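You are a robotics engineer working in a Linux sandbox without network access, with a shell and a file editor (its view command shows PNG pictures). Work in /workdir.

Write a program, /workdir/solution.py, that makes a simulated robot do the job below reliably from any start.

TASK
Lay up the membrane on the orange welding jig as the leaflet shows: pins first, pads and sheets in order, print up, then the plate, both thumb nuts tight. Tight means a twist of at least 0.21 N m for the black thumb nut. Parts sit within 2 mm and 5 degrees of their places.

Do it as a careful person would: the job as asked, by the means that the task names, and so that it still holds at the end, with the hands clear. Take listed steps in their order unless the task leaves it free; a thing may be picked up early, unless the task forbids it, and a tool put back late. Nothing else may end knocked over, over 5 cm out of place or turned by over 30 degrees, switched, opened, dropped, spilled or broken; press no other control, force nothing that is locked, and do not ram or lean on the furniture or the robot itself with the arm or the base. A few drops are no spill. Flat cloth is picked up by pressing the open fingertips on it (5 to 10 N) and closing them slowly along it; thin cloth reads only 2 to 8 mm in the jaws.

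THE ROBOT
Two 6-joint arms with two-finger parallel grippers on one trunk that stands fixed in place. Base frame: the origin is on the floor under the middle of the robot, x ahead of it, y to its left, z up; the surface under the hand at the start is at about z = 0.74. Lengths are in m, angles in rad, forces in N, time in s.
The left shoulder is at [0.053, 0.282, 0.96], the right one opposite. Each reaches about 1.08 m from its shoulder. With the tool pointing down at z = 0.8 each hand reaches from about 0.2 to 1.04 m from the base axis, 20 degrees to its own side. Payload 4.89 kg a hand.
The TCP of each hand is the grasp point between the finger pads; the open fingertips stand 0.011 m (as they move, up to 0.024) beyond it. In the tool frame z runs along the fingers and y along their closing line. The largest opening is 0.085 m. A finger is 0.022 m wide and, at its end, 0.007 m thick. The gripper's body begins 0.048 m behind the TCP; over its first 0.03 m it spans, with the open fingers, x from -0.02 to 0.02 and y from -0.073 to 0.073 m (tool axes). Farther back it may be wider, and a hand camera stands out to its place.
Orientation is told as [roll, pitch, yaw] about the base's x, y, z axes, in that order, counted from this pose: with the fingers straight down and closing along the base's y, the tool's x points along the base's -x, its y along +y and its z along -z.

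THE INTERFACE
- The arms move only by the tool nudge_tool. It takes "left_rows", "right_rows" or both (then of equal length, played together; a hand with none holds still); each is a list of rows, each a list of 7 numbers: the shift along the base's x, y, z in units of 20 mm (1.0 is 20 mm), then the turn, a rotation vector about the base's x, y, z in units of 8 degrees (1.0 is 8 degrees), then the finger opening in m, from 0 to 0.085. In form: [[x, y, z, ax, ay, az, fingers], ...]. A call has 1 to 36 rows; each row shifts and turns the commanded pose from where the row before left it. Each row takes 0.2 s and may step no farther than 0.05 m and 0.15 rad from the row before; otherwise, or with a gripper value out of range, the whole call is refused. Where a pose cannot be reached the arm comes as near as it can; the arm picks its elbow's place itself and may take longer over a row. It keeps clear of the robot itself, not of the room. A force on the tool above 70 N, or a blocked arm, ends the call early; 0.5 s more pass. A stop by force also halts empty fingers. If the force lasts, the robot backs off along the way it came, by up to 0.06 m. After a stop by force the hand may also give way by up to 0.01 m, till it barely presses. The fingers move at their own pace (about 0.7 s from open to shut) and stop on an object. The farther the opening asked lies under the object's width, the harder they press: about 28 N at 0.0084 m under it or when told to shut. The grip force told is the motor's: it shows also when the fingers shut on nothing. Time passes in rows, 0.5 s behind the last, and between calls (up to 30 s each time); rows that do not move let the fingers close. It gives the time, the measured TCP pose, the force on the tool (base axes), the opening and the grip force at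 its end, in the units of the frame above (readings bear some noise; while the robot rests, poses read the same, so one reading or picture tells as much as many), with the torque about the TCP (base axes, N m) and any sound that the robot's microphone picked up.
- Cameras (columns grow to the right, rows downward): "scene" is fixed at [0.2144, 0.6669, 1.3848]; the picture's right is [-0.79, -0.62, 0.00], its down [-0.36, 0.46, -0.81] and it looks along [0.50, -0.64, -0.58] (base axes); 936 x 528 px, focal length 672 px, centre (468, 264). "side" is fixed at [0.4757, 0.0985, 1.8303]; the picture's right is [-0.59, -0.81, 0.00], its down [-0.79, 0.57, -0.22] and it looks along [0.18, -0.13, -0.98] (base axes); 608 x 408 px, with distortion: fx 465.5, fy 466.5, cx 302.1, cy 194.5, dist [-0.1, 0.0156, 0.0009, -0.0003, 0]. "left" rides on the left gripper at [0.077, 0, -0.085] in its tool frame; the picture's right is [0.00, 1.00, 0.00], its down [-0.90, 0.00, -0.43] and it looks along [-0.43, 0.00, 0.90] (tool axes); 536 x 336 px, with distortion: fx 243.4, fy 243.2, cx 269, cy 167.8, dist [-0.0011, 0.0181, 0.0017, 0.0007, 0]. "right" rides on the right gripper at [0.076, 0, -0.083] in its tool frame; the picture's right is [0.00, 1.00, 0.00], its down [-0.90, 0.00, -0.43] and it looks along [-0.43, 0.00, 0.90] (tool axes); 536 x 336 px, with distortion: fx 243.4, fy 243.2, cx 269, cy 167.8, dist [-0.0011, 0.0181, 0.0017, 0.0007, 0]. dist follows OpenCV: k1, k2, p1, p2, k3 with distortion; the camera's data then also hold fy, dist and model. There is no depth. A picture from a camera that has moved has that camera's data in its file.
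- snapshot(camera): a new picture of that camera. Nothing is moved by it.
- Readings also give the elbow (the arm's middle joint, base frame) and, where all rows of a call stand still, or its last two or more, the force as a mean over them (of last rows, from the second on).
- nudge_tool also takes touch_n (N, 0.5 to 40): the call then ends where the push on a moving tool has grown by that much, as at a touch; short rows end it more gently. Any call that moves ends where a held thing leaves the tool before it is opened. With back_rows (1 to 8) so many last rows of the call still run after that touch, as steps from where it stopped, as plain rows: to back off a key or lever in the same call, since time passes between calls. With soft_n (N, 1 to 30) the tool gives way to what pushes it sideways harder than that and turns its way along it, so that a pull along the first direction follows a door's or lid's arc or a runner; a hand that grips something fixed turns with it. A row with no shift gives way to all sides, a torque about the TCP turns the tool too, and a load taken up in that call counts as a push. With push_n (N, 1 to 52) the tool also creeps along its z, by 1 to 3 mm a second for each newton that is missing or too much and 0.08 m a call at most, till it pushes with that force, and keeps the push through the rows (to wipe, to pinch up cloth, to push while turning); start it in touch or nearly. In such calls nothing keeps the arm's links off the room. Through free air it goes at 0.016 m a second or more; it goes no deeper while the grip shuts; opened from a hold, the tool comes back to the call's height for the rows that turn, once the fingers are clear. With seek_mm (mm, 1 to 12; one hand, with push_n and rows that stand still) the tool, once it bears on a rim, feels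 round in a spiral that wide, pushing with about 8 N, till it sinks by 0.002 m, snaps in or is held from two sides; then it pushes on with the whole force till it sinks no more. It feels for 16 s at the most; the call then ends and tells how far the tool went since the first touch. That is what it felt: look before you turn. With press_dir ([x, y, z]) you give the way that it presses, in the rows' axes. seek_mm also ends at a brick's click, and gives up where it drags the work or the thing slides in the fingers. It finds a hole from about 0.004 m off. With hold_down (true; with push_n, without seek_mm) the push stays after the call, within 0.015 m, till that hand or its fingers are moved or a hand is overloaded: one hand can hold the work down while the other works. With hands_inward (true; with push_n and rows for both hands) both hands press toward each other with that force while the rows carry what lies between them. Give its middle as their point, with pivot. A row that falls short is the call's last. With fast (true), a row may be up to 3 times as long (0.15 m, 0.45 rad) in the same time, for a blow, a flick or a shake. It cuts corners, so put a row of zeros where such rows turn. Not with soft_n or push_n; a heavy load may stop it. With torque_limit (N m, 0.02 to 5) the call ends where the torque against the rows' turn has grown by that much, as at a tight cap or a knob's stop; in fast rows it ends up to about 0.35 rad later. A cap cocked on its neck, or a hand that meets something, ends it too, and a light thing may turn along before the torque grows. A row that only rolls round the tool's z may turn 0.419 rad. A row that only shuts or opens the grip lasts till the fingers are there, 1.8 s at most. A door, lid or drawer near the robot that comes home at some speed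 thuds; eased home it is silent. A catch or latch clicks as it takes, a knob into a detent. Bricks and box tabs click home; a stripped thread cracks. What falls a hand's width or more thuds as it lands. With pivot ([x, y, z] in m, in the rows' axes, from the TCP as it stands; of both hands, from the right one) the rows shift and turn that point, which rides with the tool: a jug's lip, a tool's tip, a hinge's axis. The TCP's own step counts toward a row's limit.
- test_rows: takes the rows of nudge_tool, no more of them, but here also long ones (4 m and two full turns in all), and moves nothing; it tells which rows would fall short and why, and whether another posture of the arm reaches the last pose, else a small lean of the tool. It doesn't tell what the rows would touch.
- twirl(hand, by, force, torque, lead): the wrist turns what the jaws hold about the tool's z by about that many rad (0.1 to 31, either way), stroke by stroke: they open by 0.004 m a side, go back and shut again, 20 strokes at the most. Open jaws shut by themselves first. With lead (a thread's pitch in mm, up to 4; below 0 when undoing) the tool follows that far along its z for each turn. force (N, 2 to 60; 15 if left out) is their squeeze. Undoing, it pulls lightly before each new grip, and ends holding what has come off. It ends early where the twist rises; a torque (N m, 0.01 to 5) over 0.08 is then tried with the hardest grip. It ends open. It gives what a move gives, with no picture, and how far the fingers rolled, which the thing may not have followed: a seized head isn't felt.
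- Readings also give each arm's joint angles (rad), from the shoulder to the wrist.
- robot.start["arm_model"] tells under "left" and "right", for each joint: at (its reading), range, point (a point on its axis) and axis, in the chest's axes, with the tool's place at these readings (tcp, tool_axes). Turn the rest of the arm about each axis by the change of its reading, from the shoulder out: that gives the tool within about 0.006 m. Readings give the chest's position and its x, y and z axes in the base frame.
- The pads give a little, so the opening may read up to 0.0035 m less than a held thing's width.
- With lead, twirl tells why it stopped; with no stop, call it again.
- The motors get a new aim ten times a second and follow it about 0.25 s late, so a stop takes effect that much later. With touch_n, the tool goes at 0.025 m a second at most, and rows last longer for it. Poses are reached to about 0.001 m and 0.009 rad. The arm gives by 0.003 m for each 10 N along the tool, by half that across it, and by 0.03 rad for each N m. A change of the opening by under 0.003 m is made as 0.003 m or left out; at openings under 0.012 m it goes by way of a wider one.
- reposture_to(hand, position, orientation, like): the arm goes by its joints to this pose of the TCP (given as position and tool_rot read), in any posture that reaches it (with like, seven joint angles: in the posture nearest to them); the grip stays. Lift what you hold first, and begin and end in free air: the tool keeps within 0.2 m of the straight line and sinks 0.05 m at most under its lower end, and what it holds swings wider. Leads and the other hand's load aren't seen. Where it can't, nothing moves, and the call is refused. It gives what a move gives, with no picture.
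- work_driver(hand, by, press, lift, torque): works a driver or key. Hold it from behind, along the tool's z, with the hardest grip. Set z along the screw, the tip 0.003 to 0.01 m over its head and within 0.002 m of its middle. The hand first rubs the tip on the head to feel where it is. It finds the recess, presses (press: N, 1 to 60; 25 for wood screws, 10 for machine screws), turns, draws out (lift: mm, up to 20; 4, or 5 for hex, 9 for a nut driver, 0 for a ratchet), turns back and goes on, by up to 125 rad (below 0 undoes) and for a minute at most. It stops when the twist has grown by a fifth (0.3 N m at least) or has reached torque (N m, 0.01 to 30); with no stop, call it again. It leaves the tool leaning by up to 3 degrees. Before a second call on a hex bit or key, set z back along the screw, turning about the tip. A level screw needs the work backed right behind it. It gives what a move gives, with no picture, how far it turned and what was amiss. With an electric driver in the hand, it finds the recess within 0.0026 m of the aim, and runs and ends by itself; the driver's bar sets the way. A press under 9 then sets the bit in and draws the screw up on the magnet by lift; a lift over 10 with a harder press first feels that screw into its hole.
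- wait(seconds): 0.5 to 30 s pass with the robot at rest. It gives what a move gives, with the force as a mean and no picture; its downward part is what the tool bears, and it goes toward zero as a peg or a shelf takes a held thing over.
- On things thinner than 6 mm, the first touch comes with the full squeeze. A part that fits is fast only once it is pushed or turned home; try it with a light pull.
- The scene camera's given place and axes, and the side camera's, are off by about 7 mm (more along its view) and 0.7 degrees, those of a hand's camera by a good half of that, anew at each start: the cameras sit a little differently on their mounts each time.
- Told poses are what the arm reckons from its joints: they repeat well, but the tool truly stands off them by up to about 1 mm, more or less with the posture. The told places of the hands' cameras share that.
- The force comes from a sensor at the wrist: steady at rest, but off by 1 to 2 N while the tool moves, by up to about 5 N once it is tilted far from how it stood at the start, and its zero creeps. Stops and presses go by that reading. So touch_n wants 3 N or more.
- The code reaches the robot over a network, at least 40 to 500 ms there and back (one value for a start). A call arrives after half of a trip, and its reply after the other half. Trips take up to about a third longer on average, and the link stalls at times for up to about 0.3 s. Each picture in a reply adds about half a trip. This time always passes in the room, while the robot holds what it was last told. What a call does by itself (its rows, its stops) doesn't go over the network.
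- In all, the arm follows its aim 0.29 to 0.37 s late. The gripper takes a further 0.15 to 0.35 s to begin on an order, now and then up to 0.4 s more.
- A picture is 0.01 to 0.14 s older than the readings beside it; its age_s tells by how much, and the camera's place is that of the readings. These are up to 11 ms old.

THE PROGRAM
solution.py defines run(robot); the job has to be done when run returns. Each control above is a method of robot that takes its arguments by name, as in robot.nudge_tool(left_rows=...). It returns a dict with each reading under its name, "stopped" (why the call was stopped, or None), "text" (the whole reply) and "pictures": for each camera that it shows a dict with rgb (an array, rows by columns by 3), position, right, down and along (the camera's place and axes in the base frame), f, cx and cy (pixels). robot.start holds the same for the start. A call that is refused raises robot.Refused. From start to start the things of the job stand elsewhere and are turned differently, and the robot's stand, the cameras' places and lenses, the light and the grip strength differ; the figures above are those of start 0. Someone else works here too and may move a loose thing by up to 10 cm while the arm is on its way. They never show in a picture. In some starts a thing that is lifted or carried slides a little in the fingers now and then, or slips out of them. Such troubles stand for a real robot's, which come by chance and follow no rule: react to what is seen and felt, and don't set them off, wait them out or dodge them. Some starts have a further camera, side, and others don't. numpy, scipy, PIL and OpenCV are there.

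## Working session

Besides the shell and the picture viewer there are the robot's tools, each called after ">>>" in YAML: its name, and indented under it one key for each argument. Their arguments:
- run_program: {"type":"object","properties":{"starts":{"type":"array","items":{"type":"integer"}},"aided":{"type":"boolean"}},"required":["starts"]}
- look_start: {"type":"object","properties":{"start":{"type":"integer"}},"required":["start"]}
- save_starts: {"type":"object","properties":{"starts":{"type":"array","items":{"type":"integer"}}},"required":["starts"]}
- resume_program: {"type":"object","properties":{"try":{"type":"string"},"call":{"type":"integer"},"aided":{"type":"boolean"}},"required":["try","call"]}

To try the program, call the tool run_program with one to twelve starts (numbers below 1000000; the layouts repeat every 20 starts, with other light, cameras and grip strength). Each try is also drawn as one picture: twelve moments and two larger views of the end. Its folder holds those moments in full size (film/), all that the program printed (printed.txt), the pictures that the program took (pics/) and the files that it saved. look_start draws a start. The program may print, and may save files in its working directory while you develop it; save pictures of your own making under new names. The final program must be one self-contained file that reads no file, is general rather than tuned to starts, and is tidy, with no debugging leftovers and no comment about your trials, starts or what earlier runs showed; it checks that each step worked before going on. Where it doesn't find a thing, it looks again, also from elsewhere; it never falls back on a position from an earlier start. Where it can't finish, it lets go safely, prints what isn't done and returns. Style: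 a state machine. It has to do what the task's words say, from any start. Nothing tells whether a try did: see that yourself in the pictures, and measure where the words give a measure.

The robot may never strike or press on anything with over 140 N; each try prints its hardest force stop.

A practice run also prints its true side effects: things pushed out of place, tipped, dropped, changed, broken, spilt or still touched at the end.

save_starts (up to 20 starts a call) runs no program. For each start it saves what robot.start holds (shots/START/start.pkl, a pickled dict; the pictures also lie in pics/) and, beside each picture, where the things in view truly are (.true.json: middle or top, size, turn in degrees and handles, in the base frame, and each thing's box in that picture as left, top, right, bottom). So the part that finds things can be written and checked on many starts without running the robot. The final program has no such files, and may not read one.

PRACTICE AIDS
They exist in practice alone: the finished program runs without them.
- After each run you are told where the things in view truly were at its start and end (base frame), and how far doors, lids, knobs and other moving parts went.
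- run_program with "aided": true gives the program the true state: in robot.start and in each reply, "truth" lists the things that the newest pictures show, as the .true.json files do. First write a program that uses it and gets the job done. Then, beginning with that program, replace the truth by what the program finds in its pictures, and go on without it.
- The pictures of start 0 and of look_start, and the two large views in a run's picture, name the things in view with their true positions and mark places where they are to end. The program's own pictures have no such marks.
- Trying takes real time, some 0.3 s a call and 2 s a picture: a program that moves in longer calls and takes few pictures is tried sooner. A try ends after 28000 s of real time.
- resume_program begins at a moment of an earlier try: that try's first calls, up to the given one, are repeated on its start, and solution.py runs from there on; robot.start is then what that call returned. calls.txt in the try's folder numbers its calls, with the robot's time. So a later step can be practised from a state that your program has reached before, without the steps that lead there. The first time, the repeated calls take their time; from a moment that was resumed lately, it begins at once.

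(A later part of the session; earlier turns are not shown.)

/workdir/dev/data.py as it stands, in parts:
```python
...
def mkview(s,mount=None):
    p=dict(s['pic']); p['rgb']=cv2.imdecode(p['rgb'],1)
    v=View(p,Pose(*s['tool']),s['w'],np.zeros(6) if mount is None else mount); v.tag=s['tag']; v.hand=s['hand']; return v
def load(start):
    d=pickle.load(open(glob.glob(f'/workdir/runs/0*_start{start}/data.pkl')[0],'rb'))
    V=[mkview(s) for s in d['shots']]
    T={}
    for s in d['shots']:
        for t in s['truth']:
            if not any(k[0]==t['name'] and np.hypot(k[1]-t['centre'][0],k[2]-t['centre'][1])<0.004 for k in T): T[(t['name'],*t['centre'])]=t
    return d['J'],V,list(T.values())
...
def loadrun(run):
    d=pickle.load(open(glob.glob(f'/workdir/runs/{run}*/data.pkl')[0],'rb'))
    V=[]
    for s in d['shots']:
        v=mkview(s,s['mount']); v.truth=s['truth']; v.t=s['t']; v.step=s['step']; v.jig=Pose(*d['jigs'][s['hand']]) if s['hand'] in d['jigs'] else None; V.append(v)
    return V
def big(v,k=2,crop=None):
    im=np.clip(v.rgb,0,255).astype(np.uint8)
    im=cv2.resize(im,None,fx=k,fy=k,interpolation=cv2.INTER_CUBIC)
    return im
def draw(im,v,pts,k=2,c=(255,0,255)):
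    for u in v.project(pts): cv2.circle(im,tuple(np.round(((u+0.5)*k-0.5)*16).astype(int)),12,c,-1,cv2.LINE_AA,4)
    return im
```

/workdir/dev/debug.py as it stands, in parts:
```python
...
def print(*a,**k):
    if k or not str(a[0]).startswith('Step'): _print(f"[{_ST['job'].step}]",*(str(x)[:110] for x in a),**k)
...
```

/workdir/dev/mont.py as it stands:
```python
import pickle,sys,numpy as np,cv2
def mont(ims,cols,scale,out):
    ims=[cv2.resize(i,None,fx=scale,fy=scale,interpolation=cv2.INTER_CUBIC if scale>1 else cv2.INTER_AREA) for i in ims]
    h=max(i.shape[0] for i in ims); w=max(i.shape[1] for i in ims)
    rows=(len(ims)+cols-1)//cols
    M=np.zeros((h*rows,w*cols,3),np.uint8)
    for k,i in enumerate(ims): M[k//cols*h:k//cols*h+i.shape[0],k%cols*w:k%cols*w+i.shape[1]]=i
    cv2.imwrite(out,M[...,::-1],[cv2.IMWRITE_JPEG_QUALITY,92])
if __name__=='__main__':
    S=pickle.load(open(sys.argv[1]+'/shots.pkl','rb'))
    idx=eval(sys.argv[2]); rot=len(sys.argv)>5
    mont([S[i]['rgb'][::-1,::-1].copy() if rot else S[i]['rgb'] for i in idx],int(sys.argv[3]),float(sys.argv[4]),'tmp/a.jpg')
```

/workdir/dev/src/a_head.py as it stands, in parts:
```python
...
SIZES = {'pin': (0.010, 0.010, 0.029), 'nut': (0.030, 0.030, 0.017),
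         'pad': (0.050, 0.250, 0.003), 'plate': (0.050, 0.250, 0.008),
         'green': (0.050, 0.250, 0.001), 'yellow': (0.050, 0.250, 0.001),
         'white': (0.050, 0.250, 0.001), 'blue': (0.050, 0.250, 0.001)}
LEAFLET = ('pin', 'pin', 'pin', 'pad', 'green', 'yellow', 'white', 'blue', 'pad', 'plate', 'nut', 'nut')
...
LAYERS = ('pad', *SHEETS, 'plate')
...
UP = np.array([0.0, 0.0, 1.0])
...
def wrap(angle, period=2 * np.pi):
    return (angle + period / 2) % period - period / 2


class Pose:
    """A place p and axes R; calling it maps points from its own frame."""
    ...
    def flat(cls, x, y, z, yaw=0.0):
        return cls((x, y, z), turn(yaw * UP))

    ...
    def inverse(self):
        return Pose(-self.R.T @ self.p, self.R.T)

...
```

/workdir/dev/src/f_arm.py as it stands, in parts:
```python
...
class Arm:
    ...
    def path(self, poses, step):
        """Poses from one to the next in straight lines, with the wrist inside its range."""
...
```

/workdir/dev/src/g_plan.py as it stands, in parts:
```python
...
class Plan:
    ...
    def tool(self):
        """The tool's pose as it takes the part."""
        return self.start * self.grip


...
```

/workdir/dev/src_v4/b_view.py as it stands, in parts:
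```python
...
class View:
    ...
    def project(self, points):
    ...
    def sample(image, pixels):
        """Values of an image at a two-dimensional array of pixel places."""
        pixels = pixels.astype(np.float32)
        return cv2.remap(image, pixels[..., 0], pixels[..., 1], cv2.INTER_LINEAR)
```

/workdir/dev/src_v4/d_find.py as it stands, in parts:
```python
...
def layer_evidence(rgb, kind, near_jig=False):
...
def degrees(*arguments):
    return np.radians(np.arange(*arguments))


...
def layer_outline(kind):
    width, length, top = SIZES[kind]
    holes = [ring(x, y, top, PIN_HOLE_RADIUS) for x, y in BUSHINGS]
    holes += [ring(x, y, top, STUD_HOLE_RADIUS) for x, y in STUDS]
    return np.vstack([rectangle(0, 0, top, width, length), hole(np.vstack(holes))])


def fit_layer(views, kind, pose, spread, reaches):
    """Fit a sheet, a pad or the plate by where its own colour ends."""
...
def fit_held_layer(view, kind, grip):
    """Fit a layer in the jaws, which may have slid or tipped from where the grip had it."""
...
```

```bash
cd /workdir; grep -n "70 N\|above\|force on the tool is\|overload" runs/026_start214/log.txt | cut -c1-100 | head; n=$(grep -n "stopped" runs/026_start214/log.txt | grep -v "as much as was asked\|twirl" | head -1 | cut -d: -f1); sed -n "$((n-6)),$((n+3))p" runs/026_start214/log.txt | cut -c1-400; grep "cal " runs/026_start210/log.txt; cat dev/data.py | head -50
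```

```text
279:   360 l nudge_tool n=17 {'touch_n': 4.0} p=[0.6733, -0.0317, 0.7968] rot=[-0.005, 0.0, -1.572] 
280:   361 l nudge_tool n=2 {} p=[0.6733, -0.0317, 0.835] rot=[-0.005, 0.0, -1.571] F=[0.6, -0.4, -0
286:   365 l nudge_tool n=14 {} p=[0.4601, 0.4532, 0.9789] rot=[-0.002, 0.002, 0.0] F=[0.9, -0.2, -0
287:   368 r nudge_tool n=12 {} p=[0.62, -0.3073, 0.8567] rot=[0.0, -0.005, 1.559] F=[-0.2, -0.5, -0
289:   370 r nudge_tool n=3 {} p=[0.689, -0.349, 0.8567] rot=[-0.001, 0.0, 1.557] F=[-0.1, -0.2, -0.
291:   371 r nudge_tool n=2 {} p=[0.6488, -0.3577, 0.8566] rot=[-0.003, 0.0, 1.557] F=[0.2, -0.3, -0
296:   374 r nudge_tool n=2 {} p=[0.6489, -0.3576, 0.835] rot=[-0.001, 0.0, 1.557] F=[-0.2, -0.5, -0
297:   375 r nudge_tool n=2 {} p=[0.6487, -0.3578, 0.797] rot=[-0.001, 0.0, 1.557] F=[-0.3, -0.4, -0
298:   377 r nudge_tool n=10 {'touch_n': 5.0} p=[0.6486, -0.3577, 0.7819] rot=[-0.001, 0.0, 1.557] F
299:   379 r nudge_tool n=3 {} p=[0.6486, -0.3577, 0.782] rot=[-0.001, 0.0, 1.557] F=[-0.2, -0.6, -0
   351 l nudge_tool n=3 {} p=[0.6702, -0.0006, 0.7942] rot=[-0.005, -0.01, -1.576] F=[0.5, -0.5, -0.3] T=[0.07, 0.07, 0.01] w=0.0581 0.1 
   352 l nudge_tool n=4 {} p=[0.6703, -0.0006, 0.8355] rot=[-0.005, -0.01, -1.576] F=[0.0, -0.3, -0.7] T=[0.04, 0.0, -0.02] w=0.0581 0.1 
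== 352 step 5 check_layer
   354 l nudge_tool n=2 {} p=[0.6702, 0.0035, 0.8614] rot=[-0.005, 0.001, -1.576] F=[0.4, -0.6, -0.5] T=[0.09, 0.04, 0.02] w=0.0847 0.0 
   look #57
   356 l nudge_tool n=3 {} p=[0.6737, -0.0322, 0.8261] rot=[-0.003, 0.0, -1.571] F=[0.3, -0.3, 0.0] T=[0.03, 0.03, 0.01] w=0.0 20.3 
   360 l nudge_tool n=17 {'touch_n': 4.0} p=[0.6733, -0.0317, 0.7968] rot=[-0.005, 0.0, -1.572] F=[0.0, -0.9, 0.2] T=[0.08, 0.01, 0.0] w=0.0 15.1 stops so far: 1, the hardest at 70 N | stopped in row 16 (left hand): the force on the tool passed its limit at 70 N (the readings are from after the stop); the commanded pose is now the measured one
   361 l nudge_tool n=2 {} p=[0.6733, -0.0317, 0.835] rot=[-0.005, 0.0, -1.571] F=[0.6, -0.4, -0.6] T=[0.03, 0.07, 0.0] w=0.0 20.1 stops so far: 1, the hardest at 70 N
   feel check_layer yellow -0.2
== 361 step 5 next_step
   cal [(array([0.7702, 0.1183, 0.7394]), np.float64(0.08), array([ 2.3, -0.4,  9.5,  3.7, -5.8, -3.7])), (array([0.7694, 0.1164, 0.7387]), np.float64(0.14), array([-2.8, -3.9, -0.7, -2.1,  3.9, -1.1]))]
import sys,glob,pickle,importlib,numpy as np,cv2,subprocess
sys.path.insert(0,'/workdir/dev'); sys.path.insert(0,'/workdir/tmp')
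subprocess.run('cat /workdir/dev/src/[a-h]_*.py > /workdir/tmp/sol.py',shell=True)
from sol import *
import sol
from mont import mont
np.set_printoptions(precision=4,suppress=True,linewidth=160)
def mkview(s,mount=None):
    p=dict(s['pic']); p['rgb']=cv2.imdecode(p['rgb'],1)
    v=View(p,Pose(*s['tool']),s['w'],np.zeros(6) if mount is None else mount); v.tag=s['tag']; v.hand=s['hand']; return v
def load(start):
    d=pickle.load(open(glob.glob(f'/workdir/runs/0*_start{start}/data.pkl')[0],'rb'))
    V=[mkview(s) for s in d['shots']]
    T={}
    for s in d['shots']:
        for t in s['truth']:
            if not any(k[0]==t['name'] and np.hypot(k[1]-t['centre'][0],k[2]-t['centre'][1])<0.004 for k in T): T[(t['name'],*t['centre'])]=t
    return d['J'],V,list(T.values())
STARTS=[20,21,22,23,24,25,26,27,28,29,30,31,32,34,36,50]
def show(v):
    im=np.clip(v.rgb,0,255).astype(np.uint8).copy()
    cs,_=cv2.findContours((v.clear<0.5).astype(np.uint8),cv2.RETR_LIST,cv2.CHAIN_APPROX_SIMPLE)
    cv2.drawContours(im,cs,-1,(255,0,255),1); return im
import os
def jig_outline(eye):
    o=[sharp_edges(rectangle(0,0,0.012,0.11,0.29),eye,0.012),hole(rectangle(-0.040,0,0.012,0.0164,0.121))]
    o+=[hole(ring(x,y,0.0125,0.0037,10)) for x,y in SCREWS]
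    return np.vstack(o)
def loadc(start):
    J,V,T=load(start); fn=f'/workdir/tmp/cal_{start}.pkl'
    if not os.path.exists(fn):
        C={}
        for h in ('left','right'):
            W=[v for v in V if v.hand==h and v.tag=='cal']; P=Pose(J)
            S=[(v,v.rgb[...,1]-v.rgb[...,0],jig_outline(P.inverse()(v.camera.p))) for v in W]
            f=fit_outline(S,P,(.01,.01,0,0,0,.05),(.004,)*3+(.01,)*3,reaches=(12,8,4,2,2))
            C[h]=(f.mounting,f.pose.p,f.pose.R)
        pickle.dump(C,open(fn,'wb'))
    C=pickle.load(open(fn,'rb'))
    for v in V: v.remount(C[v.hand][0]); v.jig=Pose(*C[v.hand][1:])
    return J,V,T
def ortho(v,pose,x,y,res):
    X,Y=np.meshgrid(np.arange(x[1],x[0],-res),np.arange(y[1],y[0],-res),indexing='ij')
    px=v.project(pose(np.stack([X,Y,0*X],-1)))
    return v.sample(v.rgb,px),v.sample(v.clear,px)

def loadrun(run):
    d=pickle.load(open(glob.glob(f'/workdir/runs/{run}*/data.pkl')[0],'rb'))
    V=[]
    for s in d['shots']:
```

```bash
cd /workdir; for f in $(grep -l "passed its limit" runs/*/log.txt); do n=$(grep -n "passed its limit" $f | cut -d: -f1); for k in $n; do echo "$f $(head -$k $f | grep '^==' | tail -1) :: $(sed -n ${k}p $f | grep -o "n=[0-9]* {[^}]*}\|w=[0-9.]* [0-9.]*\|row [0-9]*\|limit at [0-9]* N" | tr '\n' ' ')"; done; done; echo; cat runs/0{16,18,19,21,22,26}*/log.txt | grep -c "feel "; sed -n 215,330p dev/src/d_find.py
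```

```text
runs/019_start129/log.txt == 387 step 4 check_layer :: n=12 {'touch_n': 4.0} w=0.0 16.8 row 12 limit at 70 N 
runs/021_start143/log.txt == 485 step 5 slide :: n=4 {'push_n': 8} w=0.0 25.2 row 1 limit at 70 N 
runs/021_start154/log.txt == 425 step 4 find_edge :: n=18 {'touch_n': 4.0} w=0.0 15.8 row 18 limit at 70 N 
runs/026_start214/log.txt == 352 step 5 check_layer :: n=17 {'touch_n': 4.0} w=0.0 15.1 row 16 limit at 70 N 

638
        if len(own) > 8:
            outline = sharp_edges(layer_outline(kind), pose.inverse()(view.camera.p), top)
            sights.append((view, view.rgb - np.median(own, 0), outline))
    return fit_outline(sights, pose, spread, reaches=reaches, bleed=0.3) if sights else Fit(pose, None, 0.0, 0)


def lengthwise(pose, step):
    """The pose, slid along its length either way: a layer's long edges fit at each of these."""
    return [pose * Pose((0, y, 0)) for y in np.arange(-0.054, 0.055, step)]


def fit_held_layer(view, kind, grip):
    """Fit a layer in the jaws, which may have slid or tipped from where the grip had it."""
    def merit(fit):
        change = grip * view.tool.inverse() * fit.pose
        return fit.count - 100 * change.tilt - 700 * min(np.linalg.norm(change.p), 0.012)

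    def best(guesses):
        spread = (0.001, 0.002, 0.002, 0.025, 0.01, 0.01)
        return max((fit_layer([view], kind, guess, spread, (4, 2, 2)) for guess in guesses), key=merit)

    tools = [view.tool.nudged((slide, 0, sink, 0, tip, 0))
             for tip, slide, sink in product(np.linspace(-0.3, 0.3, 13), (-0.004, 0.0, 0.004), (-0.004, 0.0, 0.004))]
    for holds in ([grip.inverse()], lengthwise(grip.inverse(), 0.018)):
        fit = best(lengthwise(best(tool * hold for tool, hold in product(tools, holds)).pose, 0.003))
        if fit.share > 0.62:
            break
    return fit


def fit_resting_layer(views, part):
    """Fit a layer near a pose, either way round."""
    spread = (0.004, 0.004, 0.004, 0.01, 0.002 if part.pose.tilt < 0.02 else 0.05, 0.04)

    def best(guesses):
        return max((fit_layer(views, part.kind, guess * Pose.flat(0, 0, 0, end), spread, (8, 5, 3, 2, 2))
                    for guess, end in product(guesses, (0, np.pi))), key=lambda fit: fit.count)

    fit = best([part.pose])
    return best(lengthwise(fit.pose, 0.009)) if 0.3 < fit.share < 0.7 else fit


def shows_on_top(view, kind, under, pose):
    """Whether the plain ends of a layer at this pose have its colour rather than that of the one under it."""
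    colours = view.colours(pose([corners((-0.018, -0.012, 0.012, 0.018), (-0.12, -0.1, 0.1, 0.12), (0,))]))
    out_of_glare = colours[np.argsort(colours.min(1))[:8]]
    distance = hue_distances(out_of_glare)
    own, other = (distance.get(name, distance['grey']) for name in (kind, under))
    return np.sum(own < other) > max(3, 0.7 * len(own))


def fit_nut(views, pose, spread):
    """Fit an upright nut by its rim and its dark bore."""
    radius, height = PROFILES['nut'][-1]
    top = pose([discs((0.6 * radius, height))])
    sights = []
    for view in views:
        rim = sharp_edges(ring(0, 0, height, radius, 36), pose.inverse()(view.camera.p), 0.003)
        own = np.median(view.sample(view.rgb, view.project(top)), 1)
        sights += [(view, (view.rgb - own) * 150 / (own.mean() + 20), rim),
                   (view, 60 * np.log(view.rgb.mean(-1) + 6), ring(0, 0, height, BORE_RADIUS))]
    return fit_outline(sights, pose, spread, bleed=0.2)


def wrong_way_up(views, pose):
    """From 0 to 1: how much the face that a nut turns to the views is brass instead of black, or the reverse."""
    wrong = []
    for view in views:
        facing = unit(view.camera.p - pose.p) @ pose.R[:, 2]
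        face = view.project(pose([discs((0.0065, SIZES['nut'][2] * (facing > 0)))]))
        wrong.append(abs(facing) * np.mean(facing * brass_evidence(view.sample(view.rgb, face)) > 0))
    return np.mean(wrong)


def fit_tipped_nut(views, part):
    """Scores and poses of a nut, from each way that it can rest, by its knob, its boss and its bore."""
    boss, _, (_, height) = PROFILES['nut']
    clues = []
    for view in views:
        bore = bore_evidence(view.rgb, view.pixel_size(part.middle))
        clues += [(view, nut_evidence(view.rgb), discs(*PROFILES['nut']), 0.005),
                  (view, 0.6 * brass_evidence(view.rgb), discs(boss), 0.003),
                  (view, 0.4 * bore, discs((BORE_RADIUS, height)), 0.003),
                  (view, 0.2 * bore, discs((BORE_RADIUS, 0.0)), 0.003)]
    rests = [(0, 0, 0.03), (np.pi, 0, 0.03), *product((NUT_LEAN, np.pi / 2), degrees(0, 360, 90), (0.3,))]
    for tilt, yaw, wobble in rests:
        guess = Box.about('nut', Pose.flat(*part.middle, yaw).tipped(tilt))
        score, pose = fit_silhouettes(clues, guess, (0.003, 0.003, 0.003, wobble, wobble, 0), 100)
        yield score - wrong_way_up(views, pose), pose


def fit_pin(views, pose):
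    """The score and pose of a standing pin, by the flat of its tip: that is greyer or paler than all around it."""
    tip = ring(0, 0, SIZES['pin'][2], PIN_TIP_RADIUS)

    def colours(scale):
        points = pose(tip[None, :, :3] * (scale, scale, 1))
        return np.vstack([view.sample(view.rgb, view.project(points)) for view in views])

    for reach in (4, 2):
        sights = [(view, view.rgb - own.mean(0), tip) for view, own in zip(views, colours(0.3))]
        fit = fit_outline(sights, pose, (0.002, 0.002, 0.003, 0, 0, 0), reaches=(reach, 2), bleed=0.2)
        pose = fit.pose
    own, around = (np.log(rgb.min(-1) + 6) - hue_distances(rgb)['grey'] for rgb in (colours(0.6), colours(1.5)))
    return fit.share * np.clip(np.median(own - around) / 0.25, 0, 1), pose


def fit_lying_pin(views, part):
    """Scores and poses of a lying pin, with its tip at either end."""
    shape = discs(*PROFILES['pin'])
    clues = [(view, steel_evidence(blanked(view.rgb, view.clear > 0), view.pixel_size(part.middle)), shape, 0.002)
             for view in views]
    for end in (0, np.pi):
        guess = Box.about('pin', Pose(part.middle, turn(end * UP) @ part.pose.R))
        yield fit_silhouettes(clues, guess, (0.002, 0.002, 0.002, 0.06, 0.06, 0))
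```

```bash
cd /workdir; sed -n 50,80p dev/data.py; grep -A900 "step 4 choose" runs/026_start210/log.txt | grep -B1000 "step 6 choose" | grep "look #\|^==\|inhand" | cut -c1-70 | awk '/^==/{printf "\n%s ", $5} /look/{printf "%s ", $2} /inhand/{printf "(%s) ", $3}' | grep "#"
```

```text
    for s in d['shots']:
        v=mkview(s,s['mount']); v.truth=s['truth']; v.t=s['t']; v.step=s['step']; v.jig=Pose(*d['jigs'][s['hand']]) if s['hand'] in d['jigs'] else None; V.append(v)
    return V
def big(v,k=2,crop=None):
    im=np.clip(v.rgb,0,255).astype(np.uint8)
    im=cv2.resize(im,None,fx=k,fy=k,interpolation=cv2.INTER_CUBIC)
    return im
def draw(im,v,pts,k=2,c=(255,0,255)):
    for u in v.project(pts): cv2.circle(im,tuple(np.round(((u+0.5)*k-0.5)*16).astype(int)),12,c,-1,cv2.LINE_AA,4)
    return im
inspect #48 #49 #50 
lay_layer #51 (0.89) #52 (0.81) #53 (0.79) #54 (0.83) #55 (0.73) #56 (0.72) 
inspect #57 #58 #59 
carry_layer #60 (0.75) 
lay_layer #61 (0.80) #62 (0.80) #63 (0.80) #64 (0.77) 
inspect #65 #66 #67 
lay_layer #68 (0.62) #69 (0.71) #70 (0.69) #71 (0.64) 
check_layer #72 
search #73 #74 #75 #76 #77 #78 
inspect #79 #80 #81 
lay_layer #82 (0.67) #83 (0.77) #84 (0.74) 
check_layer #85 
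inspect #86 #87 #88 
search #89 #90 #91 #92 #93 #94 
inspect #95 #96 #97 
carry_layer #98 (0.53) 
lay_layer #99 (0.49) #100 (0.45) #101 (0.47) #102 (0.45) #103 (0.44) #104 (0.43) #105 (0.41) #106 (0.46) #107 (0.42) #108 (0.46) #109 (0.48) #110 (0.52) #111 (0.63) #112 (0.63) #113 (0.62) #114 (0.60) #115 (0.48) #116 (0.72) 
inspect #117 #118 #119 
carry_layer #120 (0.55) 
lay_layer #121 (0.50) #122 (0.51) #123 (0.49) #124 (0.60) #125 (0.63) #126 (0.59) #127 (0.59) #128 (0.58) #129 (0.57) 
check_layer #130 
search #131 #132 #133 #134 #135 #136 
inspect #137 #138 #139 
lay_layer #140 (0.53) #141 (0.63) #142 (0.62) 
check_layer #143 
search #144 #145 #146 #147 #148 #149 
inspect #150 #151 #152 
lay_layer #153 (0.77) #154 (0.77) 
inspect #155 #156 #157 
lay_layer #158 (0.70) #159 (0.73) #160 (0.74) 
check_layer #161 
```

```bash
cd /workdir; cat > tmp/y1.py <<'EOF'
from data import *
V=loadrun('026_start210')
ims=[big(V[k],1.2) for k in (48,50,60,98,99,116)]
im=np.vstack([np.hstack(ims[i:i+2]) for i in (0,2,4)])
cv2.imwrite('/workdir/tmp/y1.png',im[...,::-1])
EOF
tmp/py tmp/y1.py
```

```text
(no output)
```

View /workdir/tmp/y1.png

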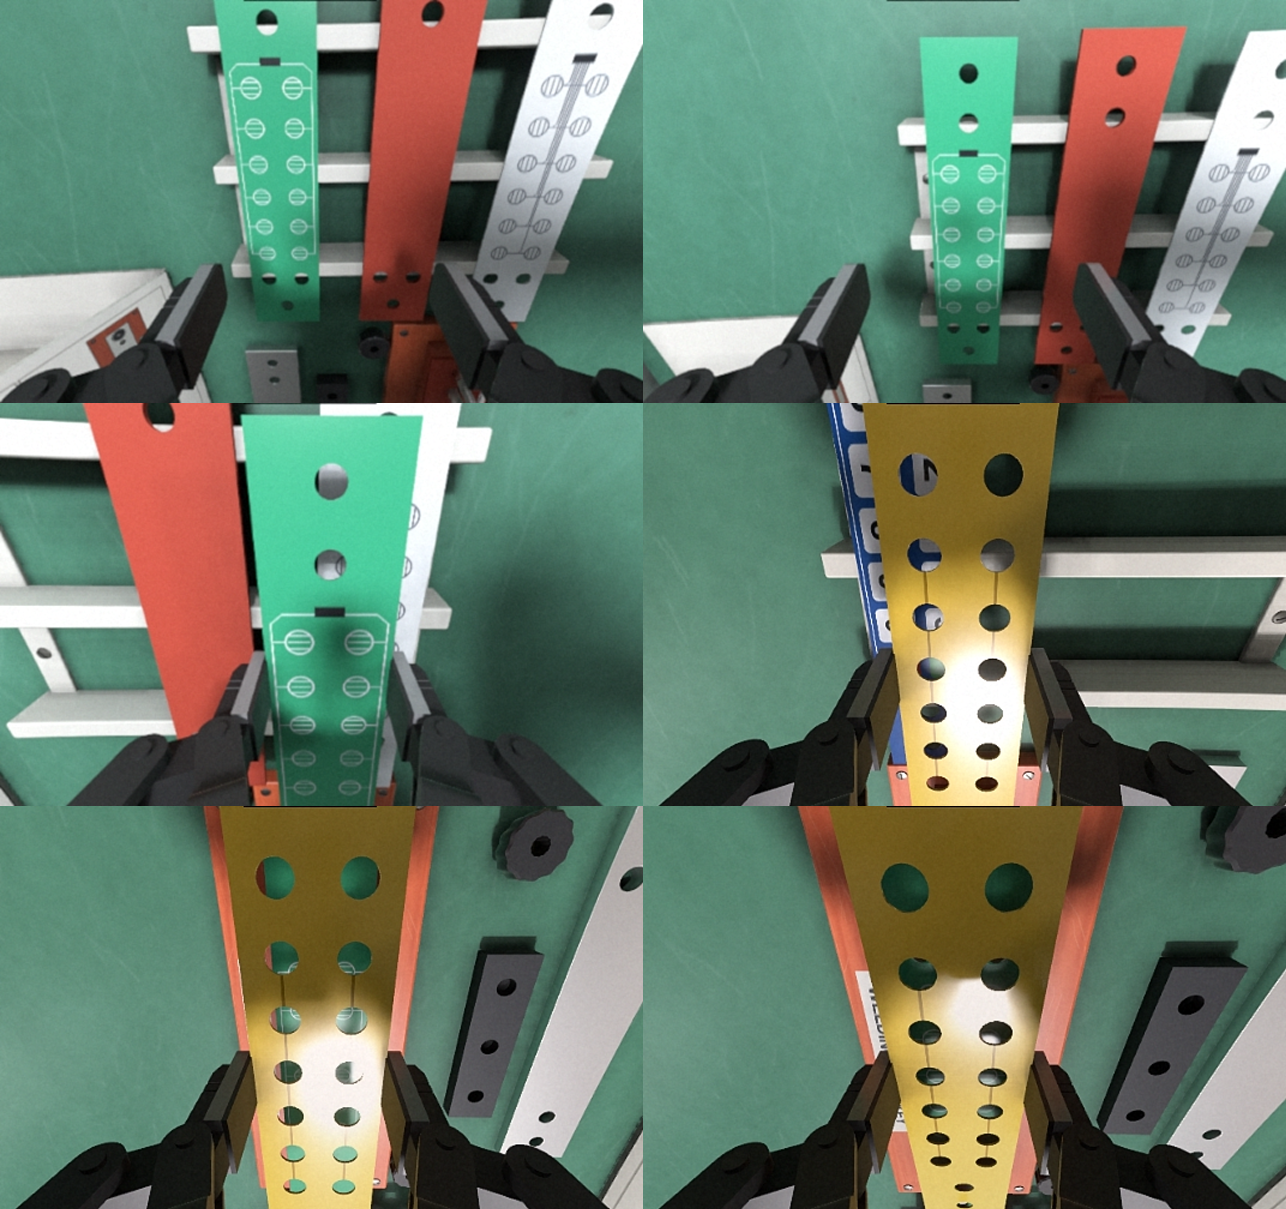

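```bash
cd /workdir; cat > tmp/y2.py <<'EOF'
from data import *
V=loadrun('026_start210')
D=pickle.load(open('/workdir/runs/026_start210/data.pkl','rb'))['shots']
pose=Pose.flat(0.9134,-0.178,0.7673,np.radians(-1))
for end in (0,np.pi):
    f=fit_layer(V[48:51],'green',pose*Pose.flat(0,0,0,end),(0.004,0.004,0.004,0.01,0.002,0.04),(8,5,3,2,2)); print(end,f.count,f.share,f.pose.p,np.degrees(f.pose.yaw))
    for v in V[48:51]:
        g=fit_layer([v],'green',f.pose,(1e-5,)*6,(2,)); print('   ',g.count,g.share)
ims=[]
for k in (51,61,62,63):
    v=V[k]; held=Pose(*D[k]['held']); f=fit_held_layer(v,'green',held); print(k,f.count,f.share,(held*v.tool.inverse()*f.pose).p)
    g=fit_layer([v],'green',v.tool*held.inverse(),(0.001,0.002,0.002,0.025,0.01,0.01),(4,2,2)); print('  prior',g.count,g.share,(held*v.tool.inverse()*g.pose).p)
    im=big(v,1.2); draw(im,v,f.pose(layer_outline('green')[:,:3]),1.2); draw(im,v,g.pose(layer_outline('green')[:,:3]),1.2,(255,255,0)); ims.append(im)
im=np.vstack([np.hstack(ims[i:i+2]) for i in (0,2)])
cv2.imwrite('/workdir/tmp/y1.png',im[...,::-1])
EOF
tmp/py tmp/y2.py
```

```text
0 411 0.727433628318584 [ 0.9134 -0.178   0.7672] -0.7218906837091479
    128 0.8
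    152 0.7562189054726368
    130 0.6372549019607843
3.141592653589793 418 0.718213058419244 [ 0.9134 -0.178   0.7673] 179.27557434101726
    107 0.656441717791411
    158 0.7559808612440191
    153 0.7285714285714285
51 93 0.8942307692307693 [-0.0001 -0.053  -0.0002]
  prior 70 0.5343511450381679 [ 0.0005 -0.0001 -0.0029]
61 101 0.8015873015873016 [-0.0002 -0.0459 -0.0007]
  prior 87 0.7131147540983607 [-0.0004 -0.0007 -0.0032]
62 97 0.8016528925619835 [-0.0001  0.0002  0.0001]
  prior 97 0.8016528925619835 [-0.0001  0.0002  0.0002]
63 91 0.7982456140350878 [ 0.     -0.021  -0.0029]
  prior 69 0.5847457627118644 [ 0.0005 -0.0021 -0.0027]
```

View /workdir/tmp/y1.png

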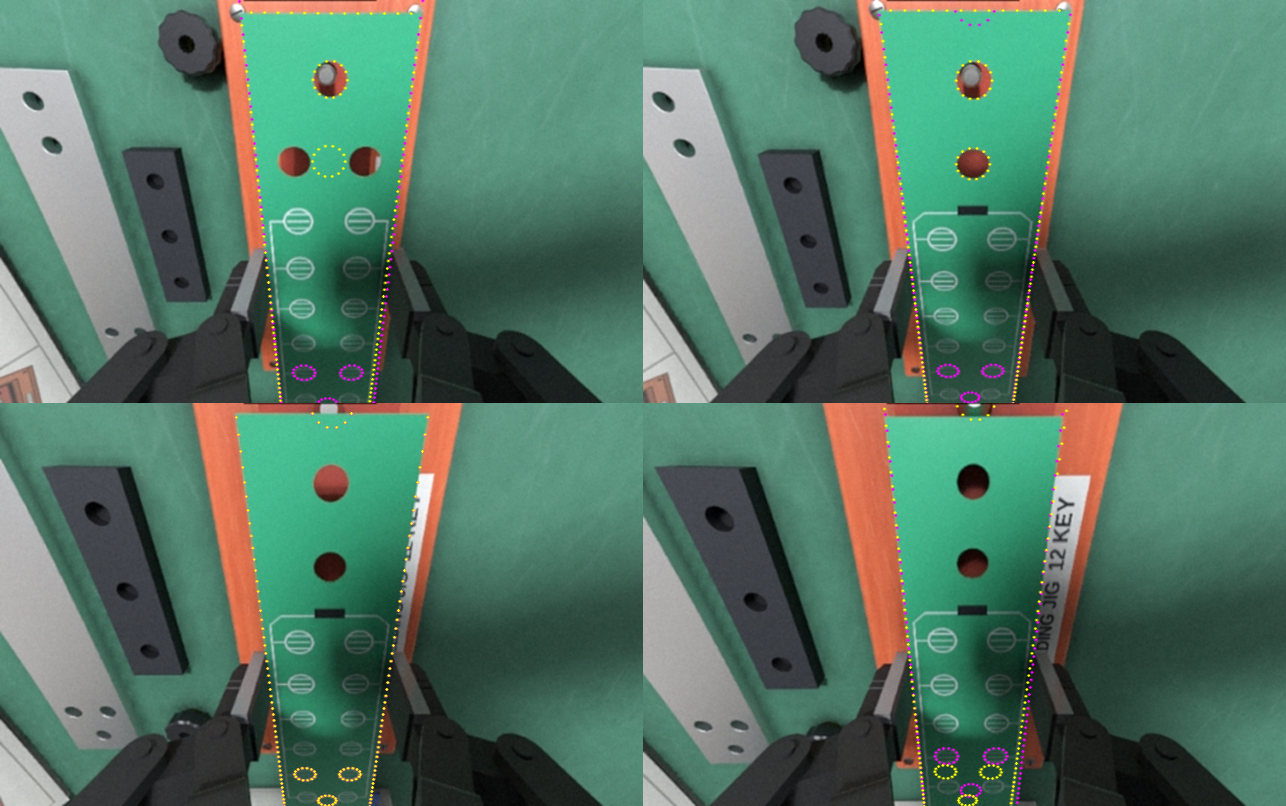

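```bash
cd /workdir; for r in 022_start203 022_start205 026_start210 026_start216 021_start151 021_start143; do echo "--- $r $(grep -m1 ' cal ' runs/$r/log.txt | grep -o 'array(\[[^]]*\]' | head -1)"; grep -A900 "step 9 choose" runs/$r/log.txt | grep -B2000 -m1 "step 9 next_step" | grep "plan\|TROUBLE\|slid\|inhand\|INJECT" | awk '/inhand/{if(!f)print; f=1; next} {f=0; print}' | sed 's/truth.*//' | cut -c1-150 | awk '!/plan/||(++n%2==0)'; done
```

```text
--- 022_start203 array([ 0.7707, -0.0323,  0.74  ]
   plan plate [ 0.941  -0.0204  0.7452] tilt 0 yaw 1 right c3.3 o0.064 g[-0. -7. 24.] ang[-89.  46.   1.] -> seat [ 0.769 -0.033  0.778] ang[-90.  46.
!! TROUBLE carry_layer the right arm was stopped in row 6 (right hand): the held thing left the tool; the commanded pose is now the measured one
   plan plate [ 0.9426 -0.0187  0.745 ] tilt 0 yaw 1 left c3.8 o0.065 g[ 0.  7. 24.] ang[ 90. -46.  -2.] -> seat [ 0.771 -0.032  0.778] ang[ 90. -46. 
   inhand share 0.95 n 105 d [ 0.3 -0.2 -3.2] rot [-0.15  0.46  0.22] 
--- 022_start205 array([0.7194, 0.0664, 0.7402]
   plan plate [0.8865 0.0528 0.7449] tilt 0 yaw 6 left c2.3 o0.064 g[ 0.  2. 25.] ang[ 96. -11.  -1.] -> seat [0.719 0.066 0.778] ang[ 90. -11.   0.] 
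!! TROUBLE carry_layer the left arm was stopped in row 6 (left hand): the held thing left the tool; the commanded pose is now the measured one
   plan plate [0.8725 0.0973 0.7452] tilt 0 yaw 3 left c3.0 o0.064 g[-0. 60. 23.] ang[-87.   0.  -0.] -> seat [0.719 0.066 0.778] ang[-90.   0.   0.] 
   inhand share 0.91 n 86 d [-0.6 -0.7 -0.9] rot [0.16 0.13 0.17] 
--- 026_start210 array([0.7702, 0.1183, 0.7394]
   plan plate [0.9401 0.1364 0.7442] tilt 0 yaw -0 left c2.2 o0.064 g[ 0.  2. 25.] ang[ 90. -20.   0.] -> seat [0.77  0.118 0.777] ang[ 90. -20.  -0.]
!! TROUBLE carry_layer the left arm was stopped in row 6 (left hand): the held thing left the tool; the commanded pose is now the measured one
   plan plate [0.9358 0.1362 0.7437] tilt 1 yaw -1 left c3.5 o0.064 g[-0. 60. 23.] ang[-91.  -0.  -1.] -> seat [0.77  0.118 0.777] ang[-90.   0.   0.]
   inhand share 0.80 n 74 d [ 0.  -0.5  0.1] rot [-0.02  0.17 -0.01] 
--- 026_start216 array([0.6701, 0.1169, 0.7394]
   plan plate [0.8608 0.1057 0.7434] tilt 0 yaw 4 left c0.8 o0.064 g[-0.  0. 23.] ang[-86.  -0.   0.] -> seat [0.67  0.117 0.777] ang[-90.   0.   0.] 
!! TROUBLE carry_layer the left arm was stopped in row 7 (left hand): the held thing left the tool; the commanded pose is now the measured one
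   plan plate [0.7703 0.1186 0.7564] tilt 1 yaw -9 right c1.0 o0.064 g[ 0. -0. 23.] ang[81. -0. -1.] -> seat [0.67  0.118 0.778] ang[90.  0.  0.]  cpu
   inhand share 0.85 n 80 d [ 1.1  0.1 -0.9] rot [ 0.14  0.06 -0.  ] 
--- 021_start151 array([ 0.6208, -0.0325,  0.74  ]
   plan plate [ 0.8185 -0.0453  0.7439] tilt 0 yaw 1 right c1.2 o0.064 g[ 0. -0. 23.] ang[91. -0.  0.] -> seat [ 0.62  -0.032  0.777] ang[90.  0.  0.]
!! INJECT plate at [0.059 0.033 0.075]
   plan plate [ 0.6882 -0.0025  0.7528] tilt 19 yaw -0 left c6.2 o0.059 g[-0. 37. 26.] ang[-94.  29.  14.] -> seat [ 0.621 -0.033  0.778] ang[-90.  29
!! TROUBLE carry_layer the left arm was stopped in row 6 (left hand): the held thing left the tool; the commanded pose is now the measured one
   plan plate [0.6933 0.0006 0.7564] tilt 0 yaw -1 left c5.1 o0.059 g[-0.  0. 23.] ang[-91.   0.   4.] -> seat [ 0.621 -0.033  0.778] ang[-90.   0.   
!! TROUBLE pick the plate is not in the jaws
   plan plate [0.6854 0.001  0.7517] tilt 20 yaw -0 right c10.6 o0.059 g[-0. 33. 25.] ang[-97.  46.  12.] -> seat [ 0.62  -0.032  0.777] ang[-90.  46.
!! TROUBLE lay_layer the plate is not in the jaws
   plan plate [ 0.6295 -0.0214  0.7943] tilt 5 yaw 14 left c1.1 o0.064 g[-0.  0. 23.] ang[-76.   5.   1.] -> seat [ 0.621 -0.033  0.778] ang[-90.   0.
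   inhand share 0.78 n 87 d [1.2 1.  0. ] rot [ 0.34 -0.06  0.05] 
--- 021_start143 array([ 0.7695, -0.0323,  0.7395]
   plan plate [ 0.9413 -0.0203  0.744 ] tilt 0 yaw 1 right c3.4 o0.064 g[-0. -7. 24.] ang[-89.  46.   1.] -> seat [ 0.769 -0.033  0.778] ang[-90.  46.
!! INJECT plate at [0.074 0.058 0.075]
   plan plate [0.846  0.0255 0.757 ] tilt 0 yaw 8 left c2.7 o0.059 g[ -0. -20.  23.] ang[-82.  -0.   3.] -> seat [ 0.77  -0.032  0.778] ang[-90.   0. 
   inhand share 0.71 n 70 d [-0.  -2.4 -1.4] rot [ 1.46 -0.05  0.37] 
```

```bash
cd /workdir; sed -n 330,449p dev/src/d_find.py
```

```text
def refit(views, part):
    """Scores, from 0 to about 1, and poses at which the views show a part near its own pose."""
    if part.kind in LAYERS:
        fit = fit_resting_layer(views, part)
        return [(fit.share * (fit.count > 40 and abs(fit.pose.p[2] - part.pose.p[2]) < 0.008), fit.pose)]
    views = [view for view in views if view.shows(part.middle)]
    if not views:
        return [(0.0, part.pose)]
    if part.kind == 'pin' and part.pose.tilt < 0.6:
        return [fit_pin(views, part.pose.shifted(shift)) for shift in corners(*[(0, -0.003, 0.003)] * 2, (0,))]
    if part.upright and wrong_way_up(views, part.pose) < 0.3:
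        fit = fit_nut(views, part.pose, (0.003, 0.003, 0.002, 0, 0, 0))
        return [(fit.share, fit.pose)]
    return list((fit_lying_pin if part.kind == 'pin' else fit_tipped_nut)(views, part))


# ---------------------------------------------------------------- looking for the parts

class Scan:
    """Guesses, each a score and a Box, at parts that rest on the bench, the racks or the holder."""
    tip_heights = (0.030,)

    def __init__(self, bench, views, area, kind):
        self.bench, self.views, self.area, self.kind = bench, views, area, kind

    def guesses(self):
        return {'pin': self.pins, 'nut': self.nuts}.get(self.kind, self.layers)()

    def evidence(self, chart, measure, hidden):
        hidden = self.bench.boxes() if hidden is None else hidden
        return chart.merge([view.without(hidden) for view in self.views], measure)

    def peaks(self, height, cell, measure, pattern, size, yaws=(0.0,), hidden=None, most=5):
        """The places where a pattern shows best at a height, other than on known things (or just on these)."""
        chart = Chart(self.area, self.bench.height + height, cell)
        evidence, count = self.evidence(chart, measure, hidden)
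        return islice(chart.search(evidence, pattern, size, yaws, 0.3, count > 1), most)

    def layers(self):
        kind = self.kind
        width, length, thickness = SIZES[kind]

        def pattern(x, y):
            holes = sum(np.hypot(x - a, y - b) < 0.005 for a, b in BUSHINGS + STUDS)
            printed = within(x, y, width - 0.008, 0.145) & (kind not in ('pad', 'plate'))
            return framed(x, y, width, length, 0.008) - 4.0 * holes - printed

        top = thickness + (0.0 if kind == 'plate' else RACK_HEIGHT)
        for pose, score in self.peaks(top, 0.002, lambda rgb: layer_evidence(rgb, kind), pattern, 0.14,
                                      degrees(-180, 180, 4), self.bench.boxes('rack'), 3):
            yield score, Box(kind, pose.shifted(-thickness * UP))

    def nut_peaks(self, height):
        return self.peaks(height, 0.0015, nut_evidence, lambda x, y: ringed(x, y, 0.012, 0.018, 0.026), 0.03, most=3)

    def nuts(self):
        height = SIZES['nut'][2]
        for pose, score in self.nut_peaks(height):
            yield score, Box('nut', pose.shifted(-height * UP))

    def pins(self):
        """A standing pin mirrors its surroundings and shows only its tip; a lying one shows whole."""
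        width, _, length = SIZES['pin']

        def steel(rgb):
            return steel_evidence(rgb, 0.001)

        def tip(x, y):
            return ringed(x, y, PIN_TIP_RADIUS, 0.006, 0.010)

        def body(x, y):
            around = 1.0 * within(x, y, width + 0.012, length + 0.013) - within(x, y, width + 0.004, length + 0.005)
            return within(x, y, width - 0.003, length - 0.003) - around

        hidden = self.bench.boxes('holder', 'jig', 'plate', 'pin')
        for height in self.tip_heights:
            for pose, score in self.peaks(height, 0.001, steel, tip, 0.012, hidden=hidden):
                yield score, Box('pin', pose.shifted(-length * UP))
        for pose, score in self.peaks(width / 2, 0.001, steel, body, 0.024, degrees(0, 180, 10), most=3):
            yield score + 0.2, Box.about('pin', pose.tipped(np.pi / 2))


class FallScan(Scan):
    """Guesses at parts that have fallen, onto anything and any way up: they are new since the first views."""
    tip_heights = (0.020, 0.029)

    def evidence(self, chart, measure, hidden):
        if self.kind not in LAYERS:     # heights count from whatever lies on the bench
            rises = [chart.inside(box) * (box.top - self.bench.height) for box in self.bench.supports()]
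            chart.points[..., 2] += np.max(rises, 0)
        gone = [part for part in self.bench.first_parts if part.kind == self.kind]
        then, seen = chart.merge([view.without(gone) for view in self.bench.first_views], measure)
        now, count = super().evidence(chart, measure, hidden or self.bench.of_kind('rack') * (self.kind == 'pin'))
        return np.clip(now - cv2.dilate(np.where(seen, then, np.float32(-1)), None) - 1, -1, 1), count

    def layers(self):
        kind = self.kind
        width, length, thickness = SIZES[kind]
        face = corners((-width / 2, width / 2), (-length / 2, length / 2), (thickness,))

        def measure(rgb):
            return layer_evidence(rgb, kind, near_jig=True)

        views = [view.without(self.bench.of_kind(kind)) for view in self.views]
        for height in (0.01, 0.035, 0.06):
            for pose, score in self.peaks(height, 0.003, measure, lambda x, y: framed(x, y, width, length, 0.012),
                                          0.15, degrees(-90, 90, 4), most=2):
                sights = [(view, measure(view.rgb)) for view in views if view.faces(pose.p)]
                for band, spread in ((0.012, (0.008, 0.012, 0.012, 0.1, 0.3, 0.05)),
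                                     (0.004, (0.002, 0.003, 0.003, 0.02, 0.1, 0.01))):
                    _, pose = fit_silhouettes([(*sight, face, band) for sight in sights], Box(kind, pose), spread)
                yield score, Box(kind, pose)

    def nuts(self):
        for pose, score in self.nut_peaks(0.011):
            yield score, Box.about('nut', pose.tipped(NUT_LEAN))
        for seat, rise in product(self.bench.seats('nut'), (0.001, 0.005, 0.009)):
            yield 0.5, Box('nut', self.bench.jig * Pose(seat + rise * UP))
```

```bash
cd /workdir; cat > tmp/y3.py <<'EOF'
from data import *
import os
def layer_marks(views, kind, pose):
    outline = layer_outline(kind)
    outline = outline[abs(outline[:, 0]) < SIZES[kind][0] / 2 - 0.001]
    inward = 0.002 * np.cross(UP, outline[:, 3:])
    total = 0
    for view in views:
        pixels = view.project(pose([outline[:, :3] + inward, outline[:, :3] - inward]))
        inner, outer = layer_evidence(view.sample(view.rgb, pixels), kind, near_jig=True)
        total += np.sum((view.sample(view.clear, pixels).min(0) > 0.99) * ((inner - outer)/2 - 0.3))
    return total
R={}
for d in sorted(glob.glob('/workdir/runs/02[26]_*')+glob.glob('/workdir/runs/019_*')):
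    D=pickle.load(open(d+'/data.pkl','rb'))['shots']
    if 'parts' not in D[0]: continue
    groups=[];last=-9
    for k,s in enumerate(D):
        if s['tag']=='inspect' and LEAFLET[s['step']] in LAYERS:
            if k==last+1 and len(groups[-1])<3: groups[-1].append(k)
            else: groups.append([k])
            last=k
    for g in groups:
        s=D[g[-1]]; kind=LEAFLET[s['step']]; V=[mkview(D[k],D[k]['mount']) for k in g]
        c=[p for p in s['parts'] if p[0]==kind and not p[3]]
        p=min(c,key=lambda p:np.linalg.norm(p[1]-s['tool'][0])); pose=Pose(p[1],p[2])
        if abs(wrap(pose.yaw))>np.pi/2: pose=pose*Pose.flat(0,0,0,np.pi)
        if abs(pose.yaw)>0.6: continue
        F=[fit_layer(V,kind,pose*Pose.flat(0,0,0,e),(0.004,0.004,0.004,0.01,0.002 if pose.tilt<0.02 else 0.05,0.04),(8,5,3,2,2)) for e in (0,np.pi)]
        if max(f.share for f in F)<0.4: continue
        dc=F[0].count-F[1].count; dm=layer_marks(V,kind,F[0].pose)-layer_marks(V,kind,F[1].pose)
        R.setdefault(kind,[]).append((dc,dm))
        if dc<15 or dm<15: print(os.path.basename(d),g,kind,pose.p.round(3),'dcount',dc,'dmarks',round(dm,1))
for k,v in R.items():
    v=np.array(v); print(k,len(v),'dcount',np.percentile(v[:,0],[0,10,50]),'dmarks',np.percentile(v[:,1],[0,10,50]))
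EOF
time tmp/py tmp/y3.py
```

```text
019_start125 [75, 76, 77] green [ 0.863 -0.229  0.768] dcount 8 dmarks 97.5
026_start210 [48, 49, 50] green [ 0.913 -0.178  0.767] dcount -7 dmarks 78.0
026_start210 [57, 58, 59] green [ 0.913 -0.178  0.767] dcount 11 dmarks 129.5
026_start210 [65, 66, 67] green [ 0.914 -0.178  0.767] dcount -3 dmarks 79.0
026_start210 [79, 80, 81] green [0.769 0.116 0.784] dcount -80 dmarks -109.3
026_start210 [137, 138, 139] yellow [0.77  0.091 0.785] dcount -74 dmarks 49.8
026_start210 [150, 151, 152] yellow [0.77  0.116 0.784] dcount -140 dmarks 44.7
026_start210 [155, 156, 157] yellow [0.77  0.116 0.784] dcount -124 dmarks 45.6
026_start217 [44, 45, 46] green [ 0.764 -0.328  0.768] dcount 12 dmarks 74.7
pad 64 dcount [34. 43. 58.] dmarks [ 46.7035  98.7734 121.9317]
green 34 dcount [-80.    8.9  53. ] dmarks [-109.3316   74.5084   90.0913]
yellow 34 dcount [-140.    66.5   82.5] dmarks [44.6784 58.0089 83.9006]
white 32 dcount [44.  49.1 69.5] dmarks [56.282  72.1007 92.7931]
blue 32 dcount [29.  53.1 86.5] dmarks [63.2496 70.8461 81.408 ]
plate 37 dcount [38. 46. 58.] dmarks [ 66.6359  93.0838 115.038 ]
real	0m18.765s
user	0m18.150s
sys	0m0.658s
```

```bash
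cd /workdir; grep -A900 "step 5 choose" runs/026_start210/log.txt | grep -B1000 "step 6 choose" | grep "plan\|TROUBLE\|confirm\|feel" | tail -14 | cut -c1-170; cat > tmp/y4.py <<'EOF'
exec(open('/workdir/tmp/y3.py').read().split('R={}')[0])
D=pickle.load(open('/workdir/runs/026_start210/data.pkl','rb'))['shots']
ims=[]
for g in ([137,138,139],[150,151,152]):
    s=D[g[-1]]; kind='yellow'; V=[mkview(D[k],D[k]['mount']) for k in g]
    p=[p for p in s['parts'] if p[0]==kind][0]; pose=Pose(p[1],p[2])
    if abs(wrap(pose.yaw))>np.pi/2: pose=pose*Pose.flat(0,0,0,np.pi)
    F=[fit_layer(V,kind,pose*Pose.flat(0,0,0,e),(0.004,0.004,0.004,0.01,0.002,0.04),(8,5,3,2,2)) for e in (0,np.pi)]
    print([(f.count,round(f.share,2),f.pose.p,layer_marks(V,kind,f.pose)) for f in F])
    for v in V[1:]:
        im=big(v,1.2)
        for f,c in zip(F,((255,0,255),(0,0,255))): draw(im,v,f.pose(layer_outline(kind)[:,:3]),1.2,c)
        ims.append(im)
im=np.vstack([np.hstack(ims[i:i+2]) for i in (0,2)])
cv2.imwrite('/workdir/tmp/y1.png',im[...,::-1])
EOF
tmp/py tmp/y4.py
```

```text
   plan yellow [0.7703 0.0909 0.7858] tilt 0 yaw 0 right c1.2 o0.064 g[ -0. -21.  13.] ang[90.  0. -0.] -> seat [0.769 0.116 0.771] ang[90.  0.  0.]  cpu 0.4
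   confirm True 3 yellow [0.7703 0.0909 0.7858] tilt 0 yaw 0 -> yellow [0.77   0.0892 0.7846] tilt 0 yaw -180 score 0.84 
   plan yellow [0.77   0.0892 0.7846] tilt 0 yaw -180 right c1.6 o0.064 g[ -0. -21.  13.] ang[-90.   0.  -0.] -> seat [0.769 0.116 0.771] ang[90.  0.  0.]  cpu 0.6
   feel check_layer yellow 13.0
!! TROUBLE check_layer the yellow does not lie flat on the stack
   confirm False 6 yellow [0.7694 0.1164 0.7712] tilt 0 yaw 0 -> yellow [0.7724 0.1143 0.7736] tilt 0 yaw 0 score 0.25 
   plan yellow [0.7696 0.1164 0.7849] tilt 0 yaw -180 right c2.0 o0.064 g[ -0. -21.  13.] ang[-90.   0.  -0.] -> seat [0.769 0.116 0.771] ang[90.  0.  0.]  cpu 1.1
   confirm True 3 yellow [0.7696 0.1164 0.7849] tilt 0 yaw -180 -> yellow [0.7696 0.1164 0.7849] tilt 0 yaw -180 score 0.88 
   plan yellow [0.7696 0.1164 0.7849] tilt 0 yaw -180 right c2.0 o0.064 g[-0. 21. 13.] ang[90. -0. -0.] -> seat [0.769 0.116 0.771] ang[-90.   0.   0.]  cpu 0.6
!! TROUBLE lay_layer the yellow sits too crookedly in the jaws
   plan yellow [0.7696 0.1164 0.7849] tilt 0 yaw -180 right c2.5 o0.064 g[ -0. -21.  13.] ang[-90.  -0.  -0.] -> seat [0.769 0.116 0.771] ang[90.  0.  0.]  cpu 1.7
   confirm True 3 yellow [0.7696 0.1164 0.7849] tilt 0 yaw -180 -> yellow [0.7693 0.1162 0.7847] tilt 0 yaw 180 score 0.86 
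   plan yellow [0.7693 0.1162 0.7847] tilt 0 yaw 180 right c2.6 o0.064 g[ -0. -21.  13.] ang[-90.  -0.  -0.] -> seat [0.769 0.116 0.771] ang[90.  0.  0.]  cpu 0.8
   feel check_layer yellow -0.2
[(364, np.float64(0.7), array([0.77  , 0.0896, 0.7839]), np.float32(52.42906)), (438, np.float64(0.84), array([0.77  , 0.0892, 0.7841]), np.float32(2.6768007))]
[(326, np.float64(0.62), array([0.7695, 0.1165, 0.7848]), np.float32(-34.50585)), (466, np.float64(0.88), array([0.7696, 0.1164, 0.7844]), np.float32(-79.18427))]
```

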